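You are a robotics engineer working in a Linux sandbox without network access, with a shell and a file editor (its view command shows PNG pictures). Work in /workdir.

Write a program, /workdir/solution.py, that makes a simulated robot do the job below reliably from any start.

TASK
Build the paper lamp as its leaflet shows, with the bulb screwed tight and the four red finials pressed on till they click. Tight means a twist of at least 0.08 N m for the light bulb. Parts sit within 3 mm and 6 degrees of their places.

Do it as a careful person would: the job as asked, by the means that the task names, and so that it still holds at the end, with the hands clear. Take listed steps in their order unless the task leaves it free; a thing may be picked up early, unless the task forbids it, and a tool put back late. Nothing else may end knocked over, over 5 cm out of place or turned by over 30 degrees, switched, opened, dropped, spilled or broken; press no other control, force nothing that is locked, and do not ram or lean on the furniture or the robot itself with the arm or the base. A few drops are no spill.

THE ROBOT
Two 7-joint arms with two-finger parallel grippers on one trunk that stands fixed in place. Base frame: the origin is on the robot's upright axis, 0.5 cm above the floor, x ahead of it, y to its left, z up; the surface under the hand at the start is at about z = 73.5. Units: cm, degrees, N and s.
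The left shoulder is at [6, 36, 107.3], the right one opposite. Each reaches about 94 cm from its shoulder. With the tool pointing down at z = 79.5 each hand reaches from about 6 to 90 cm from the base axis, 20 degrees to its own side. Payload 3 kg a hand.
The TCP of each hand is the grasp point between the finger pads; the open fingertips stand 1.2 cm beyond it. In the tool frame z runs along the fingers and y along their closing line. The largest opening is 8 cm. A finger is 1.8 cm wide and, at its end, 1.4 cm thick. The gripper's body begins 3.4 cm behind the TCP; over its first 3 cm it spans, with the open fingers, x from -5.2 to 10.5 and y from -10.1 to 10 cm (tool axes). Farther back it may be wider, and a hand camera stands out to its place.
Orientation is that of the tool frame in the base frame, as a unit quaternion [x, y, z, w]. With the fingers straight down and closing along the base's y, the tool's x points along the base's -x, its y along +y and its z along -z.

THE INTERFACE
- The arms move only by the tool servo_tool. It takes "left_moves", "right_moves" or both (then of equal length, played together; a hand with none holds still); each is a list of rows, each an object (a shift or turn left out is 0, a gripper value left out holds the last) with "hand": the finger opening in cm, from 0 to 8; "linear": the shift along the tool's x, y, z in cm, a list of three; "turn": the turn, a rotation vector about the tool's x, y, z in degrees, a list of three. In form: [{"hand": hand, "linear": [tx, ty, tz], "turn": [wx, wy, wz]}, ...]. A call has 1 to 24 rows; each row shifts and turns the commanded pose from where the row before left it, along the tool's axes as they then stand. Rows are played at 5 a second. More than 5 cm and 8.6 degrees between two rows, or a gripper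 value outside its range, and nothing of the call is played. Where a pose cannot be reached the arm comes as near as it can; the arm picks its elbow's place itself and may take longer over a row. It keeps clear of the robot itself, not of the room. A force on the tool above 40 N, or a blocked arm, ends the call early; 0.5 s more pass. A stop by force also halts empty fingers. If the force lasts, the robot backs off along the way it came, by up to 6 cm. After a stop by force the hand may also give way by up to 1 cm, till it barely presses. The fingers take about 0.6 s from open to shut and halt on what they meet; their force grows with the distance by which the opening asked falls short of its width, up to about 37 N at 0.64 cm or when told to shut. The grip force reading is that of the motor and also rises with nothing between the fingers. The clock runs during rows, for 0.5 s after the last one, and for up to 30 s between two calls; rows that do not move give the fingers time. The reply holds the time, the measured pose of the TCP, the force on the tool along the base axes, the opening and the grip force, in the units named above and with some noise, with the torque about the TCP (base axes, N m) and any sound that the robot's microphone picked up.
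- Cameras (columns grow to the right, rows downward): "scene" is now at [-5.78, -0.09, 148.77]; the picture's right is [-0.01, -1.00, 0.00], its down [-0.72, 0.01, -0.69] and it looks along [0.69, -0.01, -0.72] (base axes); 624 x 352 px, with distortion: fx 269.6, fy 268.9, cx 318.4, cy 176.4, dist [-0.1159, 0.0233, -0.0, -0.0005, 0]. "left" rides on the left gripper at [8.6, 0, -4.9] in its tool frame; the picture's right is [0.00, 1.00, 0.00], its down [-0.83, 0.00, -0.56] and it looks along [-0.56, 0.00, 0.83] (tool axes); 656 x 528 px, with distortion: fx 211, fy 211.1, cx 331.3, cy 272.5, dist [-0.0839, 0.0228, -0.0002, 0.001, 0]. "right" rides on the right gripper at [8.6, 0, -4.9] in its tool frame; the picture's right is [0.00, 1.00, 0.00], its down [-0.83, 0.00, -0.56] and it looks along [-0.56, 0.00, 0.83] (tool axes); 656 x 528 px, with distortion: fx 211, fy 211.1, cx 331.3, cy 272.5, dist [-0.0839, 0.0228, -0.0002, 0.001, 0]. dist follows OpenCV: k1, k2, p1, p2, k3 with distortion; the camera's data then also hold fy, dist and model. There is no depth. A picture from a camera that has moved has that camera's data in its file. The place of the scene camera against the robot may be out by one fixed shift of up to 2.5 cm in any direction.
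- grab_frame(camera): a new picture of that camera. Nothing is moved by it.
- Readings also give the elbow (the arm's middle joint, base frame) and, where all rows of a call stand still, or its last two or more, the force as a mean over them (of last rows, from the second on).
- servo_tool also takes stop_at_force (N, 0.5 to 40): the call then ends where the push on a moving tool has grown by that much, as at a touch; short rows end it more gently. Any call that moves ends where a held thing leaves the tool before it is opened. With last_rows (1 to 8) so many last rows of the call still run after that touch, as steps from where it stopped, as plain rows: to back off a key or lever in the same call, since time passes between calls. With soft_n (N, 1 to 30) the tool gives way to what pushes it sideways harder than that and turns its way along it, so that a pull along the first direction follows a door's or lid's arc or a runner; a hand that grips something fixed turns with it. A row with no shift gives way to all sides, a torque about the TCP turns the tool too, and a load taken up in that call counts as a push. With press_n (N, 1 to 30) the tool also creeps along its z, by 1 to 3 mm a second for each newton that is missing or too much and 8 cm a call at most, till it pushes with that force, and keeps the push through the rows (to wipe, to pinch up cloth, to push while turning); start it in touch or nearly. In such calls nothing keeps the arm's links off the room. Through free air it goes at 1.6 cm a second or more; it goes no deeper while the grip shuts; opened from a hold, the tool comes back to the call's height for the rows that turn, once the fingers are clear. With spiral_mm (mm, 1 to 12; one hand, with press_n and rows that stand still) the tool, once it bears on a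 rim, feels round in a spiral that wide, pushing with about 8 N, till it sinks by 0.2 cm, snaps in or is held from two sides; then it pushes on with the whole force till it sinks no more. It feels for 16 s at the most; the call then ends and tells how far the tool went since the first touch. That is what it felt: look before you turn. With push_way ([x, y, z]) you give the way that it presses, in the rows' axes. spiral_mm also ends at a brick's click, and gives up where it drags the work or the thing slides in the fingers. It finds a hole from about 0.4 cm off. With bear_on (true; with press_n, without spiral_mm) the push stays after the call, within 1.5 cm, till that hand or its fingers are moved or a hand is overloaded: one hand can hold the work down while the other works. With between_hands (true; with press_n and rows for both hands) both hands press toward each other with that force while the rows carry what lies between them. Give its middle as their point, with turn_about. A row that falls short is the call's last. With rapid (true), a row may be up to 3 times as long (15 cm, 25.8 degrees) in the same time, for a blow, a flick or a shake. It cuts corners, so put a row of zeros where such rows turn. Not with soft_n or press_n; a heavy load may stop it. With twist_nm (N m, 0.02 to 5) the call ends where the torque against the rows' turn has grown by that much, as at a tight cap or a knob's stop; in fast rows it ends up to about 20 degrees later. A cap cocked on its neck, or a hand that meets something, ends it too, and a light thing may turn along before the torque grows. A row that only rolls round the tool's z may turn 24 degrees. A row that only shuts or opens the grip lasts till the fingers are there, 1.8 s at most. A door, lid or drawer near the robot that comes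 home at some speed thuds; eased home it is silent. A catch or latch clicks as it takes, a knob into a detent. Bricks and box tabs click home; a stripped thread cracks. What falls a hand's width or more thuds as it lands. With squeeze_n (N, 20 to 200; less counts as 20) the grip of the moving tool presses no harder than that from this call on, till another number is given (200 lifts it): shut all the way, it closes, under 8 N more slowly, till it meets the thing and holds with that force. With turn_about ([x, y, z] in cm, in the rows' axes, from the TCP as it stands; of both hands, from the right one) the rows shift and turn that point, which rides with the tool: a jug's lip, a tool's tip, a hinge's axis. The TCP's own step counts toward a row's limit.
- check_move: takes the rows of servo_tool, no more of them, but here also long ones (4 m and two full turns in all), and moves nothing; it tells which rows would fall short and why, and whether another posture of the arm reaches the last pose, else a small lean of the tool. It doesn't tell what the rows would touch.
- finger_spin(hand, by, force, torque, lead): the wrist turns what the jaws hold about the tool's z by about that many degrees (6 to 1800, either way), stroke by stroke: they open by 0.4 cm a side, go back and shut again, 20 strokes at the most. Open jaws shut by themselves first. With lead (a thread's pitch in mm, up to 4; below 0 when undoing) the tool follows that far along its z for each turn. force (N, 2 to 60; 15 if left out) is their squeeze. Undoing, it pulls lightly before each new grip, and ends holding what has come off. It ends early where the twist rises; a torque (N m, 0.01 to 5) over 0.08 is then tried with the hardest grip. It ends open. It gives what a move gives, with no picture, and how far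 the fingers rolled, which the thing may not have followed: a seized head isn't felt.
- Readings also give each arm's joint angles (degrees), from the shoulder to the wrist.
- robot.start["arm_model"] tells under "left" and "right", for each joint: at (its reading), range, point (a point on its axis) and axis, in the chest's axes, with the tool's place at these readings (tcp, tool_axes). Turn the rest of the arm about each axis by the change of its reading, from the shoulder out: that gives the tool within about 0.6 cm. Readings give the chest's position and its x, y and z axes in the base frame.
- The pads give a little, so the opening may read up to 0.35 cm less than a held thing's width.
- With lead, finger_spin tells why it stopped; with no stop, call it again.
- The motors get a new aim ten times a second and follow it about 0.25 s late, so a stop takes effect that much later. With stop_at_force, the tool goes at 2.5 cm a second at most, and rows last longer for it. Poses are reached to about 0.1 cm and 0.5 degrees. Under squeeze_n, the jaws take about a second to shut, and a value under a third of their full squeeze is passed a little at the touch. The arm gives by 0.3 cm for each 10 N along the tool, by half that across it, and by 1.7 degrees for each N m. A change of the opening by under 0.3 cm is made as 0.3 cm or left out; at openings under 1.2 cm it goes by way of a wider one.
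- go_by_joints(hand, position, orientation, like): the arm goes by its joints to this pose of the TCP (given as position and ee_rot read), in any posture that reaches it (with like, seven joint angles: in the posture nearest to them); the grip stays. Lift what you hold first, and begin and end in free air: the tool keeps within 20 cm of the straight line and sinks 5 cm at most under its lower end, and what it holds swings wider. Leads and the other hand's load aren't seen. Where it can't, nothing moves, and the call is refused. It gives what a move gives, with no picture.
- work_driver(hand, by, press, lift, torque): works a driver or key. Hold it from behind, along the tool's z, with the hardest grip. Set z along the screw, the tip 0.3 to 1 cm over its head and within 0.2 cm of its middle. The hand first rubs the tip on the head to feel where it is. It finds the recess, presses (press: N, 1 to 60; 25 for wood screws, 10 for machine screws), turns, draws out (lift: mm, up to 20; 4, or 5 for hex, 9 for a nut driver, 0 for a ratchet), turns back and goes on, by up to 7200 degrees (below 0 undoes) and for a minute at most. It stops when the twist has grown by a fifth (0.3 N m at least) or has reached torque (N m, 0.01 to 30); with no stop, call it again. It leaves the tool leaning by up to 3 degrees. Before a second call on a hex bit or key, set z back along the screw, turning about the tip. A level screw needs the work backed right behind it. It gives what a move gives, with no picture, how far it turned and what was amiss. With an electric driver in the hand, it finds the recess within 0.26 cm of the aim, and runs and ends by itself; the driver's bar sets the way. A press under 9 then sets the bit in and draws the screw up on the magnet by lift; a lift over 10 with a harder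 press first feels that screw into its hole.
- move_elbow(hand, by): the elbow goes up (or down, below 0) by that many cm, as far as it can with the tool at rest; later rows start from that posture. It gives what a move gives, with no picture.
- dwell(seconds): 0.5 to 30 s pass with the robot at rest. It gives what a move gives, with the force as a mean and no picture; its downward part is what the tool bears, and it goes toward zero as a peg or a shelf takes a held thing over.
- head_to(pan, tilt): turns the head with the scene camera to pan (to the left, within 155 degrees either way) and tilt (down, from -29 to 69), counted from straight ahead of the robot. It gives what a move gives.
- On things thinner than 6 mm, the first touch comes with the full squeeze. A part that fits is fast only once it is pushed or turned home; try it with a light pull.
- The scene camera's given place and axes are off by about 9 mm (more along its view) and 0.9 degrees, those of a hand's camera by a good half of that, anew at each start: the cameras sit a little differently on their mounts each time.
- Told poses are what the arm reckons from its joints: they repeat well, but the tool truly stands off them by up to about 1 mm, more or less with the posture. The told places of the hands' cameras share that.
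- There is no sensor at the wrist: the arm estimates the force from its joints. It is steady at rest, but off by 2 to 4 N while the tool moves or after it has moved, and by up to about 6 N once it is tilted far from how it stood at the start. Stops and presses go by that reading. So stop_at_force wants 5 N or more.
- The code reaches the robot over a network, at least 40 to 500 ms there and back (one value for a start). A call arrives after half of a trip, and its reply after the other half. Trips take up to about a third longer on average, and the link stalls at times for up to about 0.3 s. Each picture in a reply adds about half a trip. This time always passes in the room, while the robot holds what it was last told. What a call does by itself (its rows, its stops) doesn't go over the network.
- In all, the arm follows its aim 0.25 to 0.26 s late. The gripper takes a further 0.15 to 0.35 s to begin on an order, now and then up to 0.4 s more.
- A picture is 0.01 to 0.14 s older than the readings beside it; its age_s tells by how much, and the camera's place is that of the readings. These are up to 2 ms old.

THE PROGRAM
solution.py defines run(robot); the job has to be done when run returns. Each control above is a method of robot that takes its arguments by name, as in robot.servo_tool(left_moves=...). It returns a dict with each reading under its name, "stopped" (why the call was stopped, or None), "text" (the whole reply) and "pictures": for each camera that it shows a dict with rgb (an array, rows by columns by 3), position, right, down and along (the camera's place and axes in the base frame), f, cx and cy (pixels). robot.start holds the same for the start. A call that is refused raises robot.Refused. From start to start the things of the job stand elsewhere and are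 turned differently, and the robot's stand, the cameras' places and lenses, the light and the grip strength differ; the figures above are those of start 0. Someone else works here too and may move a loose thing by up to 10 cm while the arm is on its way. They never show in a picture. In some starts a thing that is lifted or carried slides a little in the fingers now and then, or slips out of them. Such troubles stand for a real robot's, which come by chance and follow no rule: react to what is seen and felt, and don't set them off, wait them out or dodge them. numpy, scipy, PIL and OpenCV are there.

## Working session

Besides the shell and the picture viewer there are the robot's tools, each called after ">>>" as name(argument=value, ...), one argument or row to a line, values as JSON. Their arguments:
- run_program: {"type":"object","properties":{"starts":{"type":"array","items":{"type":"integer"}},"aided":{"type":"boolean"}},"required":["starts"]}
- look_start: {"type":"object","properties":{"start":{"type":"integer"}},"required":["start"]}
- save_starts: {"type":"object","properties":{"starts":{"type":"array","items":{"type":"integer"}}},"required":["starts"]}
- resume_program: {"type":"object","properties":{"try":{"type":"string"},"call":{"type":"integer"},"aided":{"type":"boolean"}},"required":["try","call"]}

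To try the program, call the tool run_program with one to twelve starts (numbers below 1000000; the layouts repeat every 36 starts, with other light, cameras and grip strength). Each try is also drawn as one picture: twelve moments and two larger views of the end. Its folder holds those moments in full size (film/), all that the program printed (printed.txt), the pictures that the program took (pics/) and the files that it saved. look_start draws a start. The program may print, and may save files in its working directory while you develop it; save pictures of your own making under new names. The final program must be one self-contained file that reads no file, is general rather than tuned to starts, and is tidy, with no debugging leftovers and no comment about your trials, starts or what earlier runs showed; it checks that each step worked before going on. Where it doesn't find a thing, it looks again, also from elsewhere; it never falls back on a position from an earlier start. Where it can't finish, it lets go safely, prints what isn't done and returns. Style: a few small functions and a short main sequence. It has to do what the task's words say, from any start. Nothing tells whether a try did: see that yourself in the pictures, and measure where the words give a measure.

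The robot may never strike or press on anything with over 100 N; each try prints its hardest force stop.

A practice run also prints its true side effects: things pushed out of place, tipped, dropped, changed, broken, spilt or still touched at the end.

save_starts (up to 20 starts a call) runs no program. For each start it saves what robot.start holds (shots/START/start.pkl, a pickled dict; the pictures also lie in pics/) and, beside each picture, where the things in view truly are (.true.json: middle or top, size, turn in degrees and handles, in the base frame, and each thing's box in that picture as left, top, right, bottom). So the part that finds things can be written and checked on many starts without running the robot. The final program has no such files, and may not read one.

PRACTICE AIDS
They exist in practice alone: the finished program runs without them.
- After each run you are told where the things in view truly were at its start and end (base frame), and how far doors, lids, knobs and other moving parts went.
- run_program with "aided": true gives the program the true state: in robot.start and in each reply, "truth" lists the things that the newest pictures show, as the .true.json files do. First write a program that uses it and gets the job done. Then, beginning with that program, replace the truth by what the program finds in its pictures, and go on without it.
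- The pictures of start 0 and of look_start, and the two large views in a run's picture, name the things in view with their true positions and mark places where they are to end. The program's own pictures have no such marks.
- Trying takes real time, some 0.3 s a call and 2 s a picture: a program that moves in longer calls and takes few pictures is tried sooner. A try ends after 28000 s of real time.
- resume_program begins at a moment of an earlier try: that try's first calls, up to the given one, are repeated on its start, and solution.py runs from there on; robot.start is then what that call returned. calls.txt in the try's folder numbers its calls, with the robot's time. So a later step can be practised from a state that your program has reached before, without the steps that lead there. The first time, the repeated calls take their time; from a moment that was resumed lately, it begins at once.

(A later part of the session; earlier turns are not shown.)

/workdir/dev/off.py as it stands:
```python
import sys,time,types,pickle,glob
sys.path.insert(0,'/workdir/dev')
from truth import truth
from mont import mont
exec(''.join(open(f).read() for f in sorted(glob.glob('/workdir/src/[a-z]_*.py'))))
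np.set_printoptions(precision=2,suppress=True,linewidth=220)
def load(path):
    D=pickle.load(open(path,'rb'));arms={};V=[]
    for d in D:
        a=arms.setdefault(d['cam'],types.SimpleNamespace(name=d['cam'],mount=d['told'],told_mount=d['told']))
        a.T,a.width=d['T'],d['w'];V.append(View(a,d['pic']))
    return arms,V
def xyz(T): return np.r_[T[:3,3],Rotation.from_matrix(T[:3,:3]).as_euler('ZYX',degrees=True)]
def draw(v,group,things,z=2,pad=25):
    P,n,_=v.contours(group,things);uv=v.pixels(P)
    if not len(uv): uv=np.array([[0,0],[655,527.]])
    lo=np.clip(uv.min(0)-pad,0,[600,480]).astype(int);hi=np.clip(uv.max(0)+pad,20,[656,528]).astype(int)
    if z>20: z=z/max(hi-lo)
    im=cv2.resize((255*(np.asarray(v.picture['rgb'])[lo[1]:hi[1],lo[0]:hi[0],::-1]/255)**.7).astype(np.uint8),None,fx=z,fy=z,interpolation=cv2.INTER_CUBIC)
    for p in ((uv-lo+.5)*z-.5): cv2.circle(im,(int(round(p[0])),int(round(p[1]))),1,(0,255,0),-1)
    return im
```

>>> run_program(
  starts=[128,188,192,202,203,204,205,206,207,208,209,210],
  aided=true,
)

```text
start 128: the program ran to its end; ended at 1369 s after 727 calls; force stops 0; side effects: none; picture: runs/045_start128/film.png
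truly, at the start (base frame, cm): lamp plinth middle [72.0, 21.0, 76.7], turned -77.0 degrees; grooved post middle [72.0, 54.8, 83.6], turned -77.0 degrees; grooved post middle [73.3, 48.8, 83.6], turned 13.0 degrees; grooved post middle [74.7, 42.7, 83.6], turned 13.0 degrees; grooved post middle [76.1, 36.7, 83.6], turned -77.0 degrees; paper panel middle [77.7, 5.1, 81.5], turned -167.0 degrees; paper panel middle [78.9, -0.4, 81.5], turned -167.0 degrees; paper panel middle [80.2, -5.8, 81.5], turned -167.0 degrees; paper panel middle [81.4, -11.3, 81.5], turned -167.0 degrees; top frame middle [51.5, 51.7, 74.8], turned 25.0 degrees; light bulb middle [51.7, 37.1, 75.6], turned -80.0 degrees; red finial middle [58.2, -7.0, 75.3], turned 124.0 degrees; red finial middle [54.6, 18.4, 75.3], turned 130.0 degrees; red finial middle [67.4, -5.0, 75.3], turned -10.0 degrees; red finial middle [71.9, -14.3, 75.3], turned 25.0 degrees
truly, at the end (base frame, cm): lamp plinth middle [72.0, 21.1, 76.7], turned -78.0 degrees; grooved post middle [64.6, 25.8, 85.3], turned -78.0 degrees; grooved post middle [67.3, 13.7, 85.3], turned 11.0 degrees; grooved post middle [76.7, 28.5, 85.3], turned -168.0 degrees; grooved post middle [79.4, 16.3, 85.3], turned 101.0 degrees; paper panel middle [78.1, 22.4, 84.8], turned 102.0 degrees; paper panel middle [73.4, 15.0, 84.8], turned -167.0 degrees; paper panel middle [70.6, 27.2, 84.8], turned -168.0 degrees; paper panel middle [66.0, 19.8, 84.8], turned -77.0 degrees; top frame middle [72.0, 21.1, 93.1], turned 103.0 degrees; red finial middle [67.3, 13.7, 95.1], turned 4.0 degrees; red finial middle [79.4, 16.3, 95.1], turned -82.0 degrees; red finial middle [76.7, 28.5, 95.1], turned -159.0 degrees; red finial middle [64.6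, 25.8, 95.1], turned -30.0 degrees; folded yellow t-shirt middle [82.9, -40.0, 76.3], turned -76.0 degrees; folded yellow t-shirt middle [83.1, -39.5, 74.2], turned -79.0 degrees
The lamp is built.
END calls 727 clock 1369 cpu 155

start 188: the program ran to its end; ended at 2403 s after 1115 calls; force stops 0; side effects: none; picture: runs/045_start188/film.png
truly, at the start (base frame, cm): lamp plinth middle [63.4, -15.4, 77.8], turned -104.0 degrees; grooved post middle [78.5, 14.9, 84.7], turned -104.0 degrees; grooved post middle [77.1, 8.9, 84.7], turned -14.0 degrees; grooved post middle [75.6, 2.9, 84.7], turned -14.0 degrees; grooved post middle [74.1, -3.2, 84.7], turned -104.0 degrees; paper panel middle [61.4, -32.1, 82.6], turned 166.0 degrees; paper panel middle [60.1, -37.6, 82.6], turned 166.0 degrees; paper panel middle [58.8, -43.0, 82.6], turned 166.0 degrees; paper panel middle [57.4, -48.5, 82.6], turned 166.0 degrees; top frame middle [58.1, 20.9, 75.8], turned 140.0 degrees; light bulb middle [86.6, 7.5, 75.7], turned 61.0 degrees; red finial middle [43.6, -10.8, 76.4], turned -74.0 degrees; red finial middle [47.9, -18.6, 76.4], turned 129.0 degrees; red finial middle [67.6, -39.3, 76.4], turned -132.0 degrees; red finial middle [34.7, -47.0, 76.4], turned -55.0 degrees; blue work board middle [59.6, -14.4, 75.5], turned -104.0 degrees
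truly, at the end (base frame, cm): lamp plinth middle [63.3, -15.3, 77.8], turned -104.0 degrees; grooved post middle [55.8, -19.8, 86.4], turned -14.0 degrees; grooved post middle [70.9, -10.8, 86.4], turned 166.0 degrees; grooved post middle [67.9, -22.9, 86.4], turned 76.0 degrees; grooved post middle [58.8, -7.8, 86.4], turned -104.0 degrees; paper panel middle [69.3, -16.8, 85.9], turned -104.0 degrees; paper panel middle [64.9, -9.4, 85.9], turned 166.0 degrees; paper panel middle [61.9, -21.3, 85.9], turned 166.0 degrees; paper panel middle [57.4, -13.8, 85.9], turned -104.0 degrees; top frame middle [63.3, -15.4, 94.1], turned -14.0 degrees; light bulb middle [63.3, -15.3, 82.1], turned 131.0 degrees; red finial middle [67.9, -22.9, 96.1], turned -164.0 degrees; red finial middle [70.9, -10.9, 96.2], turned 129.0 degrees; red finial middle [58.8, -7.8, 96.1], turned 168.0 degrees; red finial middle [55.8, -19.8, 96.1], turned -144.0 degrees; folded yellow t-shirt middle [46.0, -74.8, 77.3], turned -102.0 degrees
Trying again: the left hand was stopped on its way.
Trying again: the left hand was stopped on its way.
Trying again: the left hand was stopped on its way.
The lamp is built.
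END calls 1115 clock 2403 cpu 365

start 192: the program ran to its end; ended at 1640 s after 877 calls; force stops 0; side effects: none; picture: runs/045_start192/film.png
truly, at the start (base frame, cm): lamp plinth middle [72.7, -6.2, 78.4], turned -93.0 degrees; grooved post middle [82.0, 26.3, 85.3], turned -93.0 degrees; grooved post middle [81.7, 20.1, 85.3], turned -3.0 degrees; grooved post middle [81.4, 14.0, 85.3], turned -3.0 degrees; grooved post middle [81.0, 7.8, 85.3], turned -93.0 degrees; paper panel middle [73.8, -23.0, 83.2], turned 177.0 degrees; paper panel middle [73.5, -28.6, 83.2], turned 177.0 degrees; paper panel middle [73.2, -34.2, 83.2], turned 177.0 degrees; paper panel middle [72.9, -39.8, 83.2], turned 177.0 degrees; top frame middle [62.3, 26.6, 76.4], turned -58.0 degrees; light bulb middle [88.2, 25.2, 76.9], turned 64.0 degrees; red finial middle [77.1, -16.7, 77.0], turned -104.0 degrees; red finial middle [53.7, -15.7, 77.0], turned -10.0 degrees; red finial middle [54.4, -3.7, 77.0], turned -83.0 degrees; red finial middle [59.8, -42.3, 77.0], turned 37.0 degrees; blue work board middle [68.7, -6.0, 76.1], turned -93.0 degrees
truly, at the end (base frame, cm): lamp plinth middle [72.7, -6.2, 78.4], turned -93.0 degrees; grooved post middle [66.9, 0.4, 87.0], turned -93.0 degrees; grooved post middle [79.3, -0.4, 87.0], turned 177.0 degrees; grooved post middle [78.6, -12.8, 87.0], turned 87.0 degrees; grooved post middle [66.2, -12.0, 87.0], turned -3.0 degrees; paper panel middle [79.0, -6.6, 86.5], turned -93.0 degrees; paper panel middle [73.2, -0.1, 86.5], turned 177.0 degrees; paper panel middle [72.5, -12.3, 86.5], turned -3.0 degrees; paper panel middle [66.6, -5.8, 86.5], turned -93.0 degrees; top frame middle [72.8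, -6.2, 94.7], turned 177.0 degrees; red finial middle [79.3, -0.4, 96.8], turned 167.0 degrees; red finial middle [67.0, 0.3, 96.8], turned -70.0 degrees; red finial middle [78.6, -12.8, 96.7], turned -107.0 degrees; red finial middle [66.2, -12.0, 96.7], turned 66.0 degrees; folded yellow t-shirt middle [66.5, -67.8, 77.9], turned -92.0 degrees; folded yellow t-shirt middle [66.8, -67.4, 75.8], turned -95.0 degrees
Trying again: the post is not in the left hand.
Trying again: the post is not in the left hand.
Trying again: the fingers met something by the finial.
The lamp is built.
END calls 877 clock 1640 cpu 303

start 202: the program ran to its end; ended at 977 s after 551 calls; force stops 0; side effects: none; picture: runs/045_start202/film.png
truly, at the start (base frame, cm): lamp plinth middle [49.3, 2.2, 76.8], turned -84.0 degrees; grooved post middle [53.2, 35.8, 83.7], turned -84.0 degrees; grooved post middle [53.8, 29.6, 83.7], turned 6.0 degrees; grooved post middle [54.5, 23.5, 83.7], turned 6.0 degrees; grooved post middle [55.2, 17.3, 83.7], turned -84.0 degrees; paper panel middle [53.0, -14.2, 81.6], turned -174.0 degrees; paper panel middle [53.6, -19.8, 81.6], turned -174.0 degrees; paper panel middle [54.2, -25.4, 81.6], turned -174.0 degrees; paper panel middle [54.8, -31.0, 81.6], turned -174.0 degrees; top frame middle [37.7, 38.6, 74.8], turned -109.0 degrees; light bulb middle [32.8, 6.5, 75.6], turned 156.0 degrees; red finial middle [43.1, -32.5, 75.4], turned 146.0 degrees; red finial middle [35.3, -8.2, 75.4], turned 94.0 degrees; red finial middle [35.9, -4.3, 75.4], turned 76.0 degrees; red finial middle [36.6, -24.9, 75.4], turned -6.0 degrees; paper lamp leaflet middle [76.7, 6.5, 86.5], turned -95.0 degrees
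truly, at the end (base frame, cm): lamp plinth middle [49.3, 2.2, 76.8], turned -84.0 degrees; grooved post middle [42.4, 7.7, 85.4], turned -84.0 degrees; grooved post middle [43.8, -4.6, 85.4], turned 6.0 degrees; grooved post middle [54.8, 9.0, 85.4], turned -174.0 degrees; grooved post middle [56.1, -3.3, 85.4], turned 96.0 degrees; paper panel middle [55.4, 2.9, 84.9], turned 96.0 degrees; paper panel middle [50.0, -4.0, 84.9], turned -174.0 degrees; paper panel middle [48.6, 8.3, 84.9], turned -174.0 degrees; paper panel middle [43.1, 1.6, 84.9], turned -84.0 degrees; top frame middle [49.3, 2.2, 93.1], turned -174.0 degrees; red finial middle [42.4, 7.7, 95.1], turned -123.0 degrees; red finial middle [54.8, 9.0, 95.1], turned 94.0 degrees; red finial middle [56.1, -3.3, 95.1], turned -14.0 degrees; red finial middle [43.8, -4.6, 95.1], turned 25.0 degrees; folded yellow t-shirt middle [53.0, -59.6, 76.3], turned -83.0 degrees; folded yellow t-shirt middle [53.3, -59.2, 74.2], turned -85.0 degrees
Trying again: the finial is not where it was.
The lamp is built.
END calls 551 clock 977 cpu 98

start 203: the program ran to its end; ended at 1060 s after 564 calls; force stops 0; side effects: none; picture: runs/045_start203/film.png
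truly, at the start (base frame, cm): lamp plinth middle [55.1, 4.9, 76.8], turned 3.0 degrees; grooved post middle [67.6, 40.7, 83.7], turned -85.0 degrees; grooved post middle [68.1, 34.6, 83.7], turned 5.0 degrees; grooved post middle [68.6, 28.4, 83.7], turned 5.0 degrees; grooved post middle [69.1, 22.2, 83.7], turned -85.0 degrees; paper panel middle [66.1, -9.3, 81.6], turned -175.0 degrees; paper panel middle [66.6, -14.9, 81.6], turned -175.0 degrees; paper panel middle [67.0, -20.5, 81.6], turned -175.0 degrees; paper panel middle [67.5, -26.0, 81.6], turned -175.0 degrees; top frame middle [47.1, 40.5, 74.9], turned 164.0 degrees; light bulb middle [52.9, 16.4, 75.7], turned 23.0 degrees; red finial middle [45.0, -15.7, 75.4], turned 70.0 degrees; red finial middle [43.0, -1.4, 75.4], turned -84.0 degrees; red finial middle [59.5, -33.2, 74.5], turned -80.0 degrees; paper lamp leaflet middle [86.5, 15.3, 86.5], turned -84.0 degrees; blue work board middle [58.8, 6.9, 74.5], turned -85.0 degrees
truly, at the end (base frame, cm): lamp plinth middle [55.1, 4.9, 76.8], turned 3.0 degrees; grooved post middle [48.6, 10.7, 85.4], turned -87.0 degrees; grooved post middle [49.3, -1.7, 85.4], turned 3.0 degrees; grooved post middle [61.0, 11.4, 85.4], turned -177.0 degrees; grooved post middle [61.6, -0.9, 85.4], turned 93.0 degrees; paper panel middle [61.3, 5.2, 84.9], turned -87.0 degrees; paper panel middle [55.5, -1.3, 84.9], turned -177.0 degrees; paper panel middle [54.8, 11.1, 84.9], turned -177.0 degrees; paper panel middle [48.9, 4.5, 84.9], turned -87.0 degrees; top frame middle [55.1, 4.9, 93.2], turned -177.0 degrees; light bulb middle [55.1, 4.9, 81.1], turned 141.0 degrees; red finial middle [61.0, 11.4, 95.1], turned -51.0 degrees; red finial middle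 [48.6, 10.7, 95.1], turned -178.0 degrees; red finial middle [61.6, -0.9, 95.1], turned -175.0 degrees; red finial middle [49.3, -1.7, 95.1], turned -47.0 degrees; folded yellow t-shirt middle [64.9, -54.7, 76.3], turned -84.0 degrees
The lamp is built.
END calls 564 clock 1060 cpu 93

start 204: the program ran to its end; ended at 5766 s after 2558 calls; force stops 0; side effects: none; picture: runs/045_start204/film.png
truly, at the start (base frame, cm): lamp plinth middle [75.3, -11.4, 77.8], turned -91.0 degrees; grooved post middle [83.5, 21.4, 84.7], turned -91.0 degrees; grooved post middle [83.4, 15.2, 84.7], turned -1.0 degrees; grooved post middle [83.3, 9.0, 84.7], turned -1.0 degrees; grooved post middle [83.1, 2.8, 84.7], turned -91.0 degrees; paper panel middle [77.0, -28.2, 82.6], turned 179.0 degrees; paper panel middle [76.8, -33.8, 82.6], turned 179.0 degrees; paper panel middle [76.7, -39.4, 82.6], turned 179.0 degrees; paper panel middle [76.6, -45.0, 82.6], turned 179.0 degrees; top frame middle [65.2, 21.5, 75.8], turned 13.0 degrees; light bulb middle [55.0, -7.6, 76.4], turned 119.0 degrees; red finial middle [59.8, -3.6, 76.4], turned -54.0 degrees; red finial middle [67.5, -27.4, 76.4], turned -7.0 degrees; red finial middle [74.8, -22.9, 76.4], turned 78.0 degrees; blue work board middle [71.3, -11.3, 75.5], turned -91.0 degrees
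truly, at the end (base frame, cm): lamp plinth middle [75.2, -11.4, 77.8], turned -92.0 degrees; grooved post middle [68.8, -17.5, 86.4], turned -2.0 degrees; grooved post middle [69.2, -5.0, 86.4], turned -92.0 degrees; grooved post middle [81.2, -17.8, 86.4], turned 88.0 degrees; grooved post middle [81.6, -5.4, 86.4], turned 178.0 degrees; paper panel middle [81.3, -11.7, 85.9], turned -92.0 degrees; paper panel middle [75.4, -5.3, 85.9], turned 178.0 degrees; paper panel middle [69.1, -11.3, 85.9], turned -92.0 degrees; top frame middle [75.2, -11.4, 94.1], turned 88.0 degrees; red finial middle [81.6, -5.4, 96.1], turned 36.0 degrees; red finial middle [81.2, -17.8, 96.1], turned -98.0 degrees; red finial middle [73.5, -52.7, 75.4], turned 109.0 degrees; red finial middle [69.2, -5.0, 96.1], turned -43.0 degrees; folded yellow t-shirt middle [71.1, -73.2, 77.3], turned -90.0 degrees; folded yellow t-shirt middle [71.4, -72.8, 75.2], turned -93.0 degrees
Trying again: the right hand has no clear way.
Trying again: the right hand has no clear way.
Trying again: a finial lies where no hand can take it.
Trying again: a finial is nowhere to be seen.
Trying again: a finial is nowhere to be seen.
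Trying again: a finial is nowhere to be seen.
Trying again: a finial is nowhere to be seen.
Trying again: a finial is nowhere to be seen.
Trying again: a finial is nowhere to be seen.
Trying again: a finial is nowhere to be seen.
Trying again: a finial is nowhere to be seen.
Trying again: a finial is nowhere to be seen.
Stopping: a finial is nowhere to be seen. Not done: finial.
END calls 2558 clock 5766 cpu 1233

start 205: the program ran to its end; ended at 985 s after 549 calls; force stops 0; side effects: none; picture: runs/045_start205/film.png
truly, at the start (base frame, cm): lamp plinth middle [65.8, 11.2, 78.3], turned -78.0 degrees; grooved post middle [66.4, 45.0, 85.2], turned -78.0 degrees; grooved post middle [67.6, 38.9, 85.2], turned 12.0 degrees; grooved post middle [68.9, 32.9, 85.2], turned 12.0 degrees; grooved post middle [70.2, 26.8, 85.2], turned -78.0 degrees; paper panel middle [71.2, -4.8, 83.2], turned -168.0 degrees; paper panel middle [72.4, -10.3, 83.2], turned -168.0 degrees; paper panel middle [73.5, -15.8, 83.2], turned -168.0 degrees; paper panel middle [74.7, -21.3, 83.2], turned -168.0 degrees; top frame middle [50.7, 46.7, 76.4], turned -100.0 degrees; light bulb middle [49.8, 16.6, 77.2], turned 102.0 degrees; red finial middle [70.3, -25.5, 76.9], turned 9.0 degrees; red finial middle [47.7, -1.0, 76.9], turned 136.0 degrees; red finial middle [50.3, 2.9, 76.9], turned -120.0 degrees; red finial middle [51.0, -3.6, 76.9], turned -69.0 degrees; blue work board middle [61.9, 10.4, 76.0], turned -78.0 degrees
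truly, at the end (base frame, cm): lamp plinth middle [65.8, 11.2, 78.3], turned -78.0 degrees; grooved post middle [58.5, 15.9, 86.9], turned -78.0 degrees; grooved post middle [61.0, 3.8, 86.9], turned 11.0 degrees; grooved post middle [70.6, 18.5, 86.9], turned -167.0 degrees; grooved post middle [73.1, 6.3, 86.9], turned 103.0 degrees; paper panel middle [71.8, 12.4, 86.4], turned 102.0 degrees; paper panel middle [67.1, 5.0, 86.4], turned -168.0 degrees; paper panel middle [64.6, 17.2, 86.4], turned -168.0 degrees; paper panel middle [59.8, 9.9, 86.4], turned -78.0 degrees; top frame middle [65.8, 11.1, 94.7], turned -168.0 degrees; light bulb middle [65.8, 11.2, 82.7], turned 58.0 degrees; red finial middle [58.5, 15.9, 96.7], turned 98.0 degrees; red finial middle [61.0, 3.8, 96.7], turned 174.0 degrees; red finial middle [73.1, 6.3, 96.7], turned 30.0 degrees; red finial middle [70.6, 18.5, 96.7], turned 141.0 degrees; folded yellow t-shirt middle [75.7, -50.0, 77.9], turned -77.0 degrees
The lamp is built.
END calls 549 clock 985 cpu 95

start 206: the program ran to its end; ended at 3959 s after 1759 calls; force stops 0; side effects: an bulb on the floor; picture: runs/045_start206/film.png
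truly, at the start (base frame, cm): lamp plinth middle [53.0, -1.5, 78.0], turned 89.0 degrees; grooved post middle [68.2, 33.1, 84.9], turned -90.0 degrees; grooved post middle [68.2, 26.9, 84.9], turned 0.0 degrees; grooved post middle [68.2, 20.7, 84.9], turned 0.0 degrees; grooved post middle [68.2, 14.5, 84.9], turned -90.0 degrees; paper panel middle [62.7, -16.7, 82.8], turned 180.0 degrees; paper panel middle [62.7, -22.3, 82.8], turned 180.0 degrees; paper panel middle [62.7, -27.9, 82.8], turned 180.0 degrees; paper panel middle [62.7, -33.5, 82.8], turned 180.0 degrees; top frame middle [45.2, 33.7, 76.0], turned -172.0 degrees; light bulb middle [72.6, 32.0, 76.8], turned -75.0 degrees; red finial middle [51.7, -28.1, 76.6], turned -96.0 degrees; red finial middle [53.0, -32.9, 76.6], turned 156.0 degrees; red finial middle [68.3, -8.4, 76.6], turned 161.0 degrees; red finial middle [49.9, -40.2, 75.7], turned -30.0 degrees; blue work board middle [56.7, 0.1, 75.7], turned -90.0 degrees
truly, at the end (base frame, cm): lamp plinth middle [53.0, -1.5, 78.0], turned 89.0 degrees; grooved post middle [60.0, 28.0, 76.5], turned -77.0 degrees; grooved post middle [68.2, 26.9, 84.9], turned 0.0 degrees; grooved post middle [68.2, 20.7, 84.9], turned 0.0 degrees; grooved post middle [68.2, 14.5, 84.9], turned -90.0 degrees; paper panel middle [62.7, -16.7, 82.8], turned 180.0 degrees; paper panel middle [62.7, -22.3, 82.8], turned 180.0 degrees; paper panel middle [62.7, -27.9, 82.8], turned 180.0 degrees; paper panel middle [62.7, -33.5, 82.8], turned 180.0 degrees; top frame middle [45.2, 33.7, 76.0], turned -172.0 degrees; red finial middle [51.7, -28.1, 76.6], turned -96.0 degrees; red finial middle [53.0, -32.9, 76.6], turned 156.0 degrees; red finial middle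 [45.8, -18.8, 76.6], turned -139.0 degrees; red finial middle [49.9, -40.2, 75.7], turned -30.0 degrees; folded yellow t-shirt middle [57.8, -61.8, 77.5], turned -89.0 degrees; folded yellow t-shirt middle [58.1, -61.4, 75.4], turned -91.0 degrees
Trying again: a bulb is nowhere to be seen.
Trying again: a bulb is nowhere to be seen.
Trying again: a bulb is nowhere to be seen.
Trying again: a bulb is nowhere to be seen.
Trying again: a bulb is nowhere to be seen.
Trying again: a bulb is nowhere to be seen.
Trying again: a bulb is nowhere to be seen.
Trying again: a bulb lies where no hand can take it.
Trying again: a bulb is nowhere to be seen.
Trying again: a bulb is nowhere to be seen.
Stopping: a bulb is nowhere to be seen. Not done: bulb, post, panel, frame, finial.
END calls 1759 clock 3959 cpu 1036

start 207: the program ran to its end; ended at 903 s after 526 calls; force stops 0; side effects: none; picture: runs/045_start207/film.png
truly, at the start (base frame, cm): lamp plinth middle [68.2, -7.2, 77.6], turned 91.0 degrees; grooved post middle [82.0, 25.5, 84.5], turned -99.0 degrees; grooved post middle [81.0, 19.3, 84.5], turned -9.0 degrees; grooved post middle [79.9, 13.2, 84.5], turned -9.0 degrees; grooved post middle [78.9, 7.1, 84.5], turned -99.0 degrees; paper panel middle [68.4, -22.7, 82.4], turned 171.0 degrees; paper panel middle [67.5, -28.3, 82.4], turned 171.0 degrees; paper panel middle [66.6, -33.8, 82.4], turned 171.0 degrees; paper panel middle [65.7, -39.3, 82.4], turned 171.0 degrees; top frame middle [64.5, 21.3, 75.6], turned 12.0 degrees; light bulb middle [54.6, 5.5, 76.4], turned -105.0 degrees; red finial middle [46.8, -27.8, 76.2], turned -173.0 degrees; red finial middle [52.5, 0.2, 76.2], turned 141.0 degrees; red finial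 middle [47.8, -14.3, 76.2], turned 94.0 degrees; red finial middle [53.9, -11.7, 76.2], turned 151.0 degrees; blue work board middle [65.2, -5.2, 75.3], turned -99.0 degrees
truly, at the end (base frame, cm): lamp plinth middle [68.0, -7.4, 77.6], turned 91.0 degrees; grooved post middle [61.7, -1.3, 86.2], turned -89.0 degrees; grooved post middle [62.0, -13.7, 86.2], turned 1.0 degrees; grooved post middle [74.1, -1.0, 86.2], turned -178.0 degrees; grooved post middle [74.4, -13.4, 86.2], turned 92.0 degrees; paper panel middle [74.3, -7.2, 85.7], turned -89.0 degrees; paper panel middle [68.3, -13.6, 85.7], turned -179.0 degrees; paper panel middle [68.0, -1.2, 85.7], turned -179.0 degrees; paper panel middle [61.9, -7.5, 85.7], turned -89.0 degrees; top frame middle [68.0, -7.4, 93.9], turned -89.0 degrees; red finial middle [61.7, -1.3, 96.0], turned -72.0 degrees; red finial middle [74.2, -1.0, 96.0], turned 152.0 degrees; red finial middle [62.0, -13.7, 95.9], turned -75.0 degrees; red finial middle [74.4, -13.4, 95.9], turned 163.0 degrees; folded yellow t-shirt middle [56.3, -66.5, 77.1], turned -98.0 degrees; folded yellow t-shirt middle [56.6, -66.1, 75.0], turned -101.0 degrees
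The lamp is built.
END calls 526 clock 903 cpu 97

start 208: the program ran to its end; ended at 1065 s after 570 calls; force stops 0; side effects: none; picture: runs/045_start208/film.png
truly, at the start (base frame, cm): lamp plinth middle [47.2, 5.1, 78.5], turned 8.0 degrees; grooved post middle [61.6, 42.5, 85.4], turned -77.0 degrees; grooved post middle [62.9, 36.5, 85.4], turned 13.0 degrees; grooved post middle [64.3, 30.4, 85.4], turned 13.0 degrees; grooved post middle [65.6, 24.4, 85.4], turned -77.0 degrees; paper panel middle [67.1, -7.2, 83.3], turned -167.0 degrees; paper panel middle [68.3, -12.7, 83.3], turned -167.0 degrees; paper panel middle [69.5, -18.2, 83.3], turned -167.0 degrees; paper panel middle [70.8, -23.6, 83.3], turned -167.0 degrees; top frame middle [49.0, 39.8, 76.6], turned -176.0 degrees; light bulb middle [57.7, 21.4, 77.4], turned -117.0 degrees; red finial middle [53.9, -6.9, 77.1], turned 129.0 degrees; red finial middle [59.2, 8.7, 77.1], turned 55.0 degrees; red finial middle [58.8, -20.7, 77.1], turned -5.0 degrees; blue work board middle [57.6, 7.8, 76.2], turned -77.0 degrees; paper lamp leaflet middle [89.4, 10.9, 88.3], turned -83.0 degrees
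truly, at the end (base frame, cm): lamp plinth middle [47.1, 5.0, 78.5], turned 8.0 degrees; grooved post middle [40.1, 10.3, 87.1], turned -82.0 degrees; grooved post middle [41.9, -2.0, 87.1], turned 8.0 degrees; grooved post middle [52.4, 12.1, 87.1], turned -171.0 degrees; grooved post middle [54.2, -0.1, 87.1], turned 98.0 degrees; paper panel middle [53.3, 6.0, 86.6], turned -82.0 degrees; paper panel middle [48.1, -1.0, 86.6], turned -172.0 degrees; paper panel middle [46.3, 11.2, 86.6], turned -172.0 degrees; paper panel middle [41.0, 4.2, 86.6], turned -81.0 degrees; top frame middle [47.1, 5.0, 94.9], turned -172.0 degrees; light bulb middle [47.1, 5.0, 82.8], turned -2.0 degrees; red finial middle [52.4, 12.1, 96.9], turned 0.0 degrees; red finial middle [40.1, 10.3, 96.9], turned 38.0 degrees; red finial middle [54.2, -0.2, 96.9], turned 81.0 degrees; red finial middle [41.9, -2.0, 96.9], turned 21.0 degrees; folded yellow t-shirt middle [72.2, -52.3, 78.1], turned -76.0 degrees
The lamp is built.
END calls 570 clock 1065 cpu 100

start 209: the program ran to its end; ended at 1188 s after 708 calls; force stops 0; side effects: none; picture: runs/045_start209/film.png
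truly, at the start (base frame, cm): lamp plinth middle [51.2, -3.5, 77.3], turned 79.0 degrees; grooved post middle [75.6, 27.1, 84.2], turned -95.0 degrees; grooved post middle [75.1, 20.9, 84.2], turned -5.0 degrees; grooved post middle [74.6, 14.7, 84.2], turned -5.0 degrees; grooved post middle [74.1, 8.6, 84.2], turned -95.0 degrees; paper panel middle [66.1, -22.0, 82.1], turned 175.0 degrees; paper panel middle [65.6, -27.6, 82.1], turned 175.0 degrees; paper panel middle [65.2, -33.2, 82.1], turned 175.0 degrees; paper panel middle [64.7, -38.8, 82.1], turned 175.0 degrees; top frame middle [56.5, 28.0, 75.3], turned -152.0 degrees; light bulb middle [65.5, 10.6, 76.1], turned 69.0 degrees; red finial middle [71.6, -1.3, 75.9], turned -130.0 degrees; red finial middle [64.5, -41.7, 75.9], turned 163.0 degrees; red finial middle [42.6, -34.6, 75.9], turned -172.0 degrees; blue work board middle [61.5, -4.8, 75.0], turned -95.0 degrees; folded yellow t-shirt middle [57.6, -66.6, 76.8], turned -93.0 degrees
truly, at the end (base frame, cm): lamp plinth middle [51.2, -3.5, 77.3], turned 79.0 degrees; grooved post middle [44.0, -8.3, 85.9], turned -11.0 degrees; grooved post middle [46.3, 3.8, 85.9], turned -101.0 degrees; grooved post middle [56.1, -10.7, 85.9], turned 79.0 degrees; grooved post middle [58.5, 1.4, 85.9], turned 167.0 degrees; paper panel middle [57.3, -4.6, 85.4], turned -101.0 degrees; paper panel middle [50.1, -9.6, 85.4], turned -11.0 degrees; paper panel middle [45.2, -2.2, 85.4], turned -101.0 degrees; top frame middle [51.3, -3.4, 93.6], turned -101.0 degrees; light bulb middle [51.2, -3.5, 81.6], turned -48.0 degrees; red finial middle [58.4, 1.4, 95.6], turned -171.0 degrees; red finial middle [46.3, 3.8, 95.6], turned -114.0 degrees; red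 finial middle [56.1, -10.7, 95.6], turned -58.0 degrees; red finial middle [44.0, -8.2, 95.7], turned 42.0 degrees; folded yellow t-shirt middle [57.6, -66.6, 76.8], turned -93.0 degrees; folded yellow t-shirt middle [57.9, -66.2, 74.7], turned -96.0 degrees
Trying again: the finial is not where it was.
Trying again: a finial does not click.
Trying again: a finial does not click.
Trying again: a finial does not click.
The lamp is built.
END calls 708 clock 1188 cpu 144

start 210: the program ran to its end; ended at 1225 s after 627 calls; force stops 0; side effects: none; picture: runs/045_start210/film.png
truly, at the start (base frame, cm): lamp plinth middle [70.2, 7.1, 78.0], turned -84.0 degrees; grooved post middle [74.2, 40.7, 84.9], turned -84.0 degrees; grooved post middle [74.9, 34.5, 84.9], turned 6.0 degrees; grooved post middle [75.5, 28.4, 84.9], turned 6.0 degrees; grooved post middle [76.2, 22.2, 84.9], turned -84.0 degrees; paper panel middle [73.9, -9.3, 82.8], turned -174.0 degrees; paper panel middle [74.5, -14.9, 82.8], turned -174.0 degrees; paper panel middle [75.1, -20.5, 82.8], turned -174.0 degrees; paper panel middle [75.6, -26.1, 82.8], turned -174.0 degrees; top frame middle [55.1, 39.6, 76.0], turned 58.0 degrees; light bulb middle [66.2, 20.6, 76.8], turned -9.0 degrees; red finial middle [51.3, -13.3, 76.6], turned 40.0 degrees; red finial middle [64.9, -25.2, 76.6], turned 71.0 degrees; red finial middle [55.6, -26.8, 76.6], turned 12.0 degrees; red finial middle [58.0, -33.9, 75.7], turned 161.0 degrees; blue work board middle [66.2, 6.7, 75.7], turned -84.0 degrees
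truly, at the end (base frame, cm): lamp plinth middle [70.1, 7.1, 78.0], turned -84.0 degrees; grooved post middle [63.3, 12.7, 86.6], turned -85.0 degrees; grooved post middle [64.6, 0.4, 86.6], turned 6.0 degrees; grooved post middle [75.7, 13.9, 86.6], turned -174.0 degrees; paper panel middle [76.3, 7.8, 86.1], turned 96.0 degrees; paper panel middle [70.8, 1.0, 86.1], turned -175.0 degrees; paper panel middle [69.6, 13.3, 86.1], turned -174.0 degrees; paper panel middle [64.0, 6.6, 86.1], turned -84.0 degrees; top frame middle [70.2, 7.1, 94.3], turned -174.0 degrees; red finial middle [76.9, 1.6, 96.3], turned 9.0 degrees; red finial middle [75.7, 13.9, 96.3], turned -169.0 degrees; red finial middle [64.6, 0.4, 96.3], turned 41.0 degrees; red finial middle [63.3, 12.7, 96.3], turned 71.0 degrees; folded yellow t-shirt middle [73.7, -54.7, 77.5], turned -83.0 degrees; folded yellow t-shirt middle [74.0, -54.3, 75.4], turned -85.0 degrees
The lamp is built.
END calls 627 clock 1225 cpu 107
```

```bash
cd /workdir; python3 dev/ev.py 045 | sed -E 's/\[[0-9]+\]#[0-9]+[a-z]+H\.[0-9]+\([^)]*\) ?//g' | cut -c1-900; cat dev/lg.sh
```

```text
128: [128]row 3 (right): it sank and b { post@216l0/0x6 pane@383r2/0*x2 snap15 snap15 snap15 snap15
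188: 
   [117] SEARCHED bulb [20.89 27.79 0.62] tilt77 err 0.2 true tilt 76 
   [133] TROUBLE the left hand was stopped on its way  post@117l40/50*x12 
   [267] TROUBLE the left hand was stopped on its way  post@254l40/50*x8 
   [395] TROUBLE the left hand was stopped on its way  post@605r30/60x2 snap15 snap15 snap15 snap15
192: [109]row 3 (left): the held thing   
   [110] TROUBLE the post is not in the left hand  
   [126] SEARCHED post [-7.66 21.03 2.22] tilt97 err 0.1 true tilt 97 [152]#86bul.26 
   [178] SEARCHED bulb [ 3.55 15.39 1.58] tilt78 err 0.1 true tilt 76 [208]#93pli.20 [211]row 3 (right): it sank and b { 
   [314] SEARCHED post [-12.02 10.5 1.1 ] tilt90 err 0.1 true tilt 90 
   [452] SEARCHED post [10.3 6.17 11.31] tilt0 err 0.1 true tilt 0 [494]row 2 (left): the held thing   
   [495] TROUBLE the post is not in the left hand  
   [514] SEARCHED post [11.62 14.34 9.53] tilt0 err 0.1 true tilt 0 
   [714] TROUBLE the fingers met something by the finial  snap15 snap15 snap15 snap15
202: [342]#213pan.37 snap15 snap15 [454]#294fin.19 
   [454] TROUBLE the finial is not where it was  
   [473] SEARCHED finial [ -7.48 -30.33 1.38] tilt0 err 0.2 true tilt 0 snap15 snap15
203: [112]#72pli.23 snap15 snap25 snap15 snap15
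204: 
   [211] SEARCHED finial [ 5.21 -35.32 1.16] tilt90 err 21.1 true tilt 0 [236]row 3 (right): it sank and b { 
   [545] TROUBLE the right hand has no clear way  
   [546] TROUBLE the right hand has no clear way  snap15 snap15 snap15 [795]#270fin.35 
   [798] TROUBLE a finial lies where no hand can take it  
   [964] TROUBLE a finial is nowhere to be seen  
   [964] SEARCHED finial LOST [ 1.7 -40.12 1.19] tilt90 err 2.0 true tilt 146 
   [1141] TROUBLE a finial is nowhere to be seen  
   [1141] SEARCHED finial LOST [ 1.7 -40.12 1.19] tilt90 err 2.0 true tilt 146 
   [1315] TROUBLE a finial is nowhere to be seen  
   [1315] SEARCHED finial LOST [ 1.7 -40.12 1.19] tilt90 err 2.0 true tilt 146 
   [1488] TROUBLE a finial is nowhere to be seen  
   [1488] SEARCHED finial LOST [ 1.7 -40.12 1.19] tilt90 err 2.0 true tilt 146 
   [1664] TROUBLE a finial is nowhere to be seen  
   [1664] SEARCHED finial LOST [ 1.7 -40.12 1.19] tilt90 err 2.0 true tilt 146 
   [1840] TROUBLE a finial is nowhere to be seen  
   [1840] SEARCHED finial LOST [ 1.7 -40.12 1.19] tilt90 err 2.0 true tilt 146 
   [2016] TROUBLE a finial is nowhere to be seen  
   [2016] SEARCHED finial LOST [ 1.7 -40.12 1.19] tilt90 err 2.0 true tilt 146 
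   [2194] TROUBLE a finial is nowhere to be seen  
   [2194] SEARCHED finial LOST [ 1.7 -40.12 1.19] tilt90 err 2.0 true tilt 146 
   [2371] TROUBLE a finial is nowhere to be seen  
   [2371] SEARCHED finial LOST [ 1.7 -40.12 1.19] tilt90 err 2.0 true tilt 146 
   [2547] TROUBLE a finial is nowhere to be seen  
   [2547] SEARCHED finial LOST [ 1.7 -40.12 1.19] tilt90 err 2.0 true tilt 146
205: [87]row 3 (left): it sank and be { snap15 snap15 snap15 snap15
206: [82]#72bul.21 [83]thud, thud 
   [244] TROUBLE a bulb is nowhere to be seen  
   [244] SEARCHED bulb LOST [-3.65 -1.66 7.81] tilt0 err 86.5 true tilt 77 
   [404] TROUBLE a bulb is nowhere to be seen  
   [404] SEARCHED bulb LOST [-3.65 -1.66 7.81] tilt0 err 86.5 true tilt 77 
   [566] TROUBLE a bulb is nowhere to be seen  
   [566] SEARCHED bulb LOST [-3.65 -1.66 7.81] tilt0 err 86.5 true tilt 77 
   [724] TROUBLE a bulb is nowhere to be seen  
   [724] SEARCHED bulb LOST [-3.65 -1.66 7.81] tilt0 err 86.5 true tilt 77 
   [883] TROUBLE a bulb is nowhere to be seen  
   [883] SEARCHED bulb LOST [-3.65 -1.66 7.81] tilt0 err 86.5 true tilt 77 
   [1042] TROUBLE a bulb is nowhere to be seen  
   [1042] SEARCHED bulb LOST [-3.65 -1.66 7.81] tilt0 err 86.5 true tilt 77 
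   [1202] TROUBLE a bulb is nowhere to be seen  
   [1202] SEARCHED bulb LOST [-3.65 -1.66 7.81] tilt0 err 86.5 true tilt 77 
   [1261] SEARCHED bulb [-8.74 40.74 1.02] tilt84 err 93.2 true tilt 77 
   [1318] TROUBLE a bulb lies where no hand can take it  
   [1462] TROUBLE a bulb is nowhere to be seen  
   [1462] SEARCHED bulb LOST [-8.75 40.74 1.01] tilt84 err 93.2 true tilt 77 
   [1607] TROUBLE a bulb is nowhere to be seen  
   [1607] SEARCHED bulb LOST [-8.75 40.74 1.01] tilt84 err 93.2 true tilt 77 
   [1753] TROUBLE a bulb is nowhere to be seen  
   [1753] SEARCHED bulb LOST [-8.75 40.74 1.01] tilt84 err 93.2 true tilt 77
207: [93]row 3 (right): it sank and b { snap15 snap15 snap15 snap15
208: [121]row 3 (right): it sank and b { snap15 snap15 snap25 snap15
209: [152]row 3 (right): it sank and b { [444]#171fin.16 
   [444] TROUBLE the finial is not where it was  
   [458] SEARCHED finial [-14.01 -22.57 1.21] tilt0 err 0.0 true tilt 0 snap15 snap15 snap15 fini@531r0/0x3 
   [628] TROUBLE a finial does not click  
   [641] SEARCHED finial [-17.26 -4.89 21.03] tilt0 err 0.1 true tilt 0 
   [654] TROUBLE a finial does not click  
   [668] SEARCHED finial [-17.23 -4.85 21.04] tilt0 err 0.1 true tilt 0 
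   [681] TROUBLE a finial does not click  
   [694] SEARCHED finial [-17.13 -4.69 21.06] tilt0 err 0.1 true tilt 0 snap
210: bulb@65l4/5*x2 snap15 snap15 snap15 snap15
# lg.sh RUN FROM [TO] [grep]
awk -v a=$2 -v b=${3:-99999} '{n=$1;gsub(/[][]/,"",n)} n+0>=a && n+0<=b' /workdir/runs/$1*/log.txt | sed 's/servo //; s/  */ /g; s/\[ /[/g; s/ \]/]/g; s/, / /g; s/-0\. /0 /g; s/\b0\. /0 /g; s/\b0\.\([0-9]\)/.\1/g' | grep -E "${4:-.}" | cut -c1-170
```

```bash
cd /workdir && sh dev/lg.sh 045_start206 55 90; cat dev/tr.py | head -30; cat dev/fv.py | head -40
```

```text
[55] l t89 6 [67.88 29.93 102.26] F [-1.7 .7 -.4] w 7.99 j3 .8 
[56] fit#20 plinth 7 .77 [0 .04 .07 -.03 0 0.]
[56] fit#21 board 14 .55 [1.1 .11 -.92 .49 0 0.]
[56] fit#22 leaflet 14 .57 [.14 .28 -.92 .52 0 0.]
[56] fit#23 post 14 .64 [.01 .01 .05 .57 0 0.]
[56] fit#24 post 14 .69 [-.01 -.01 .07 .06 0 0.]
[56] fit#25 post 14 .68 [-.04 -.01 .07 .44 0 0.]
[56] fit#26 post 14 .54 [-.03 .01 .06 -.28 0 0.]
[56] fit#27 panel 14 .64 [0 0 -.03 -.1 0 2.12]
[56] fit#28 panel 14 .61 [.02 -.01 0 -.12 0 2.12]
[56] fit#29 panel 14 .61 [.05 -.03 -.02 -.1 0 1.94]
[56] fit#30 panel 14 .50 [.07 -.04 -.03 -.21 0 1.85]
[56] fit#31 frame 14 .62 [-2.45 -.59 .19 -1.11 0 0.]
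[56] fit#32 frame 14 .76 [.15 .4 -.07 -6.49 0 0.]
[56] fit#33 bulb 14 .07 [-.07 -.39 -.1 .87 -.02 0.]
[56] fit#34 bulb 14 .53 [-.38 .16 -.16 1.62 -5.29 .17]
[56] fit#35 bulb 14 .21 [-.16 -.27 -.65 3.08 -1.57 -.07]
[56] fit#36 bulb 14 .19 [1.25 -.14 .59 1.77 -1.68 -.43]
[56] fit#37 bulb 14 .20 [.3 -.3 .14 16.04 6.87 -.27]
[56] fit#38 bulb 14 .25 [.61 1.41 -.09 6.47 3.91 .15]
[56] fit#39 bulb 14 .16 [1.38 .65 .31 8.32 3.43 .15]
[56] fit#40 finial 14 .00 [0 0 0 0 0 0.]
[56] fit#41 finial 14 .83 [.4 .31 -.03 0 0 0.]
[56] fit#42 finial 14 .83 [.36 .2 -.03 0 0 0.]
[56] fit#43 finial 14 .81 [.24 .22 -.01 0 0 0.]
[56] fit#44 finial 14 .73 [.47 -.69 -.04 0 0 0.]
[56] fit#45 finial 14 .00 [0 0 0 0 0 0.]
[56] fit#46 finial 14 .83 [.4 .31 -.03 0 0 0.]
[56] fit#47 finial 14 .81 [.24 .22 -.01 0 0 0.]
[56] fit#48 finial 14 .73 [.47 -.68 -.04 0 0 0.]
[56] fit#49 finial 14 .82 [.36 -.21 -.02 0 0 0.]
[56] fit#50 finial 14 .00 [0 0 0 0 0 0.]
[56] fit#51 finial 14 .81 [.24 .22 -.01 0 0 0.]
[56] fit#52 finial 14 .73 [.47 -.68 -.04 0 0 0.]
[56] fit#53 finial 14 .83 [.41 -.11 -.03 0 0 0.]
[56] fit#54 finial 14 .82 [.36 -.21 -.02 0 0 0.]
[56] fit#55 finial 14 .00 [0 0 0 0 0 0.]
[56] fit#56 finial 14 .73 [.47 -.68 -.04 0 0 0.]
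[56] fit#57 finial 14 .79 [.25 -.21 -.02 0 0 0.]
[56] fit#58 finial 14 .84 [.36 -.2 -.02 0 0 0.]
[56] fit#59 finial 14 .83 [.41 -.11 -.03 0 0 0.]
[56] fit#60 finial 14 .35 [.01 -.09 -.08 0 0 0.]
[56] ===== bulb@56l26/62 [14.33 29.39 .14] -> [-3.72 -1.6 4.5] grasp [-.2 -.1 4.9 164.4 54.5 -36.1]
[57] l t106 1 [67.87 29.9 102.25] F [-1.7 .7 -.6] w 4.5 j3 .8 
[58] l t108 9 [68.81 35.97 99.78] F [-2.6 .8 -.1] w 4.5 j3 -6.4 
[59] l t110 5 [74.53 33.32 88.47] F [-1.8 .4 -.8] w 4.5 j3 -6.8 
[60] fit#61 bulb 1 .63 [-.13 -.07 .01 4.84 .38 -.02]
[61] l t111 3 [74.5 33.37 79.7] F [-1.1 1.1 -1.7] w 4.5 j3 -5.6 
[62] fit#62 bulb 1 .59 [-.04 .13 .02 2.94 .03 0.]
[63] l t114 10 7 [73.16 33.3 77.3] F [-1.5 1.3 -.3] w 4.5 j3 -7.4 
[64] l t116 1 [73.16 33.3 77.31] F [-1.7 1.3 -.4] w 3.6 j3 -7.4 
[65] l t117 5 [73.19 33.34 95.02] F [-1.4 .4 -.9] w 3.6 j3 -6.5 
[66] fit#63 bulb held 1 .58 [-.01 0 -.01 -.01 -.03 -.01]
[67] l t120 7 [65.43 20.1 102.89] F [-1.6 -.1 -1.7] w 3.6 j3 -9.0 
[68] go_by l t121 0 [65.34 20.14 102.86] F [-1.5 .6 -.1] w 3.6 j3 .7 
[69] l t124 12 [52.82 -1.68 89.34] F [-1.6 .0 -.1] w 3.6 j3 4.5 
[70] l t126 5 [54.75 -3.7 94.01] F [-1.7 .9 -1.7] w 3.6 j3 4.7 
[72] l t128 6 [50.82 .42 89.49] F [-1.3 .5 -2.1] w 3.6 j3 5.1 
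[74] l t129 3 [52.8 -1.66 89.38] F [-1.3 1.2 -1.8] w 3.6 j3 4.8 
[75] fit#64 bulb held 4 .50 [0 -.02 -.03 -.06 .04 -.01]
[75] fit#65 bulb held 4 .71 [.19 .05 -.15 0 0 -0.]
[75] fit#66 bulb held 4 .15 [.04 .01 .04 0 0 -0.]
[75] fit#67 plinth 4 .62 [-.06 -.08 .02 .09 0 0.]
[75] fit#68 plinth 4 .27 [.02 .01 .03 -.05 0 0.]
[76] l t131 3 [52.88 -1.6 85.9] F [-2.9 .1 -.9] w 3.6 j3 4.5 
[77] l t133 13 5 [52.81 -1.65 85.33] F [-1.3 1.6 -.2] w 3.6 j3 4.6 row 10 (left): F as was aske gap1.42
[78] l t150 3 [53.3 -1.65 84.63] F [-1.8 2.3 2.8] w 3.49 j3 4.4 {'the left tool went since the first touch': [.47 .01 -.68]} 
[79] fit#69 bulb held 1 .42 [.01 .03 .02 .02 -.09 -0.]
[79] fit#70 bulb held 1 .47 [.4 -.03 -.03 0 0 -0.]
[79] fit#71 bulb held 1 .39 [-.6 -.01 -.03 0 0 -0.]
[80] l t152 1 [53.31 -1.66 84.63] F [-2.7 .6 -1.5] w 4.39 j3 4.4 
[81] l t154 4 [51.76 -3.73 91.25] F [-1.8 1.2 -2.2] w 4.39 j3 6.0 
[82] fit#72 bulb 1 .21 [.41 .03 0 -.09 .29 0.]
[83] l t156 7 [51.11 -2.87 92.05] F [-1.8 .3 -.2] w 4.39 j3 9.2 {'heard': 'thud thud'} 
[84] go_by l t157 0 [51.12 -2.82 92.1] F [-1.6 .8 -.9] w 4.39 j3 1.1 
[85] l t160 10 [53.07 -1.54 93.34] F [-1.7 .3 .8] w 4.39 j3 5.1 
[87] l t162 8 [53.06 -1.53 93.35] F [-1.2 -.4 -1.6] w 4.39 j3 -.4 
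[88] l t164 7 [52.99 -1.55 93.35] F [-1.5 1.5 -.7] w 4.39 j3 -5.7 
[90] l t166 6 [53.03 -1.59 93.38] F [-2.2 .4 -.6] w 4.39 j3 -11.8 
"""tr.py RUN name [from to]: truth over time, changes only"""
from fv import *
F,S=dump(sys.argv[1]);last=None
a,b=map(int,(sys.argv[3:]or[0,99999]))
for k in sorted(k[1] for k in S if isinstance(k,tuple)):
    if not a<=k<=b:continue
    T=[t for t in S[('truth',k)] if sys.argv[2] in t['name']]
    for t in T:
        c=np.array(t['centre'])
        last=last or []
        if all(norm(c-l)>.25 for l in last):last.append(c);print(k,c,{x:y for x,y in t.items() if x not in('name','centre','box','boxes','handles')})
"""fv.py RUN fit#... : overlays of logged fits (red = before, green = after)"""
from off import *
def restore(run,f):
    arms={};V=[]
    for d in f['views']:
        a=arms.setdefault(d['cam'],FakeArm(d['cam']));a.T,a.width,a.mount=d['T'],d['w'],d['mount']
        V.append(View(a,dict(d['pic'],rgb=cv2.imread(f"{run}/v{d['pic']['id']}.jpg")[...,::-1])))
    t=Thing(f['name'],f['T0'])
    if f['held']:t.put(f['T0'],a)
    w=World.__new__(World);w.things=[t];w.arms=list(arms.values())
    for n,T,r in f['others']:
        o=Thing(n,T);w.things.append(o)
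        if r:o.put(T,t)
    w.board=w.named('board')[0];w.plinth=(w.named('plinth')+[None])[0]
    return w,t,V
class FakeArm(Arm):
    T=width=None
    def __init__(s,n):s.name=n
def rundir(r): return glob.glob(f'/workdir/runs/{r}')[0] if '_' in r else glob.glob(f'/workdir/runs/{r}_*')[0]
def dump(r): return pickle.load(open(rundir(r)+'/dump.pkl','rb'))
if __name__=='__main__':
    ims=[];size=int(sys.argv[1])
    for k in sys.argv[2:]:
        if k.startswith('0') or '_' in k: run=rundir(k);F,S=dump(k);continue
        full=k.endswith('f');f=F[int(k.rstrip('f'))];w,t,V=restore(run,f);t.put(f['T'],t.base)
        g=w.things if full else [t]+[o for o in w.things if o.base is t]
        im=draw(V[-1],g,w.things,size);cv2.putText(im,f"{k} {f['r']:.2f}",(3,14),0,.5,(0,255,255));ims.append(im)
    mont(ims,min(len(ims),1400//size))
```

```bash
cd /workdir && python3 dev/tr.py 045_start206 bulb 55 90 | cut -c1-200; python3 - <<'E'
import cv2,numpy as np
ims=[]
for n in (66,71,73,75,79,82):
    im=cv2.imread(f'/workdir/runs/045_start206/v{n}.jpg')[150:400,205:455];im=cv2.resize(im,(440,440),interpolation=cv2.INTER_CUBIC);cv2.putText(im,str(n),(5,20),0,.7,(0,255,255),2);ims.append(im)
cv2.imwrite('/workdir/dev/m.png',np.vstack([np.hstack(ims[:3]),np.hstack(ims[3:])]))
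E
```

```text
56 [72.6 32.  76.8] {'size': [3.7, 3.7, 6.6], 'yaw': -75.0, 'tilt': 77, 'foot_top_z': [73.9, 79.7]}
66 [72.6 32.1 94.5] {'size': [3.7, 3.7, 6.6], 'yaw': -83.0, 'tilt': 76, 'foot_top_z': [91.7, 97.3]}
71 [54.7 -3.6 92.6] {'size': [3.7, 3.7, 6.6], 'yaw': -144.0, 'tilt': 6, 'foot_top_z': [89.0, 96.1]}
73 [50.8  0.5 88. ] {'size': [3.7, 3.7, 6.6], 'yaw': -144.0, 'tilt': 6, 'foot_top_z': [84.5, 91.6]}
75 [52.8 -1.5 87.9] {'size': [3.7, 3.7, 6.6], 'yaw': -144.0, 'tilt': 6, 'foot_top_z': [84.4, 91.5]}
79 [53.2 -1.5 83.7] {'size': [3.7, 3.7, 6.6], 'yaw': -146.0, 'tilt': 16, 'foot_top_z': [79.8, 87.6]}
82 [31.9 14.3 64.5] {'size': [3.7, 3.7, 6.6], 'yaw': 16.0, 'tilt': 109, 'foot_top_z': [61.1, 67.9]}
86 [ 14.6 -10.5   6.1] {'size': [3.7, 3.7, 6.6], 'yaw': 29.0, 'tilt': 77, 'foot_top_z': [3.2, 9.0]}
```

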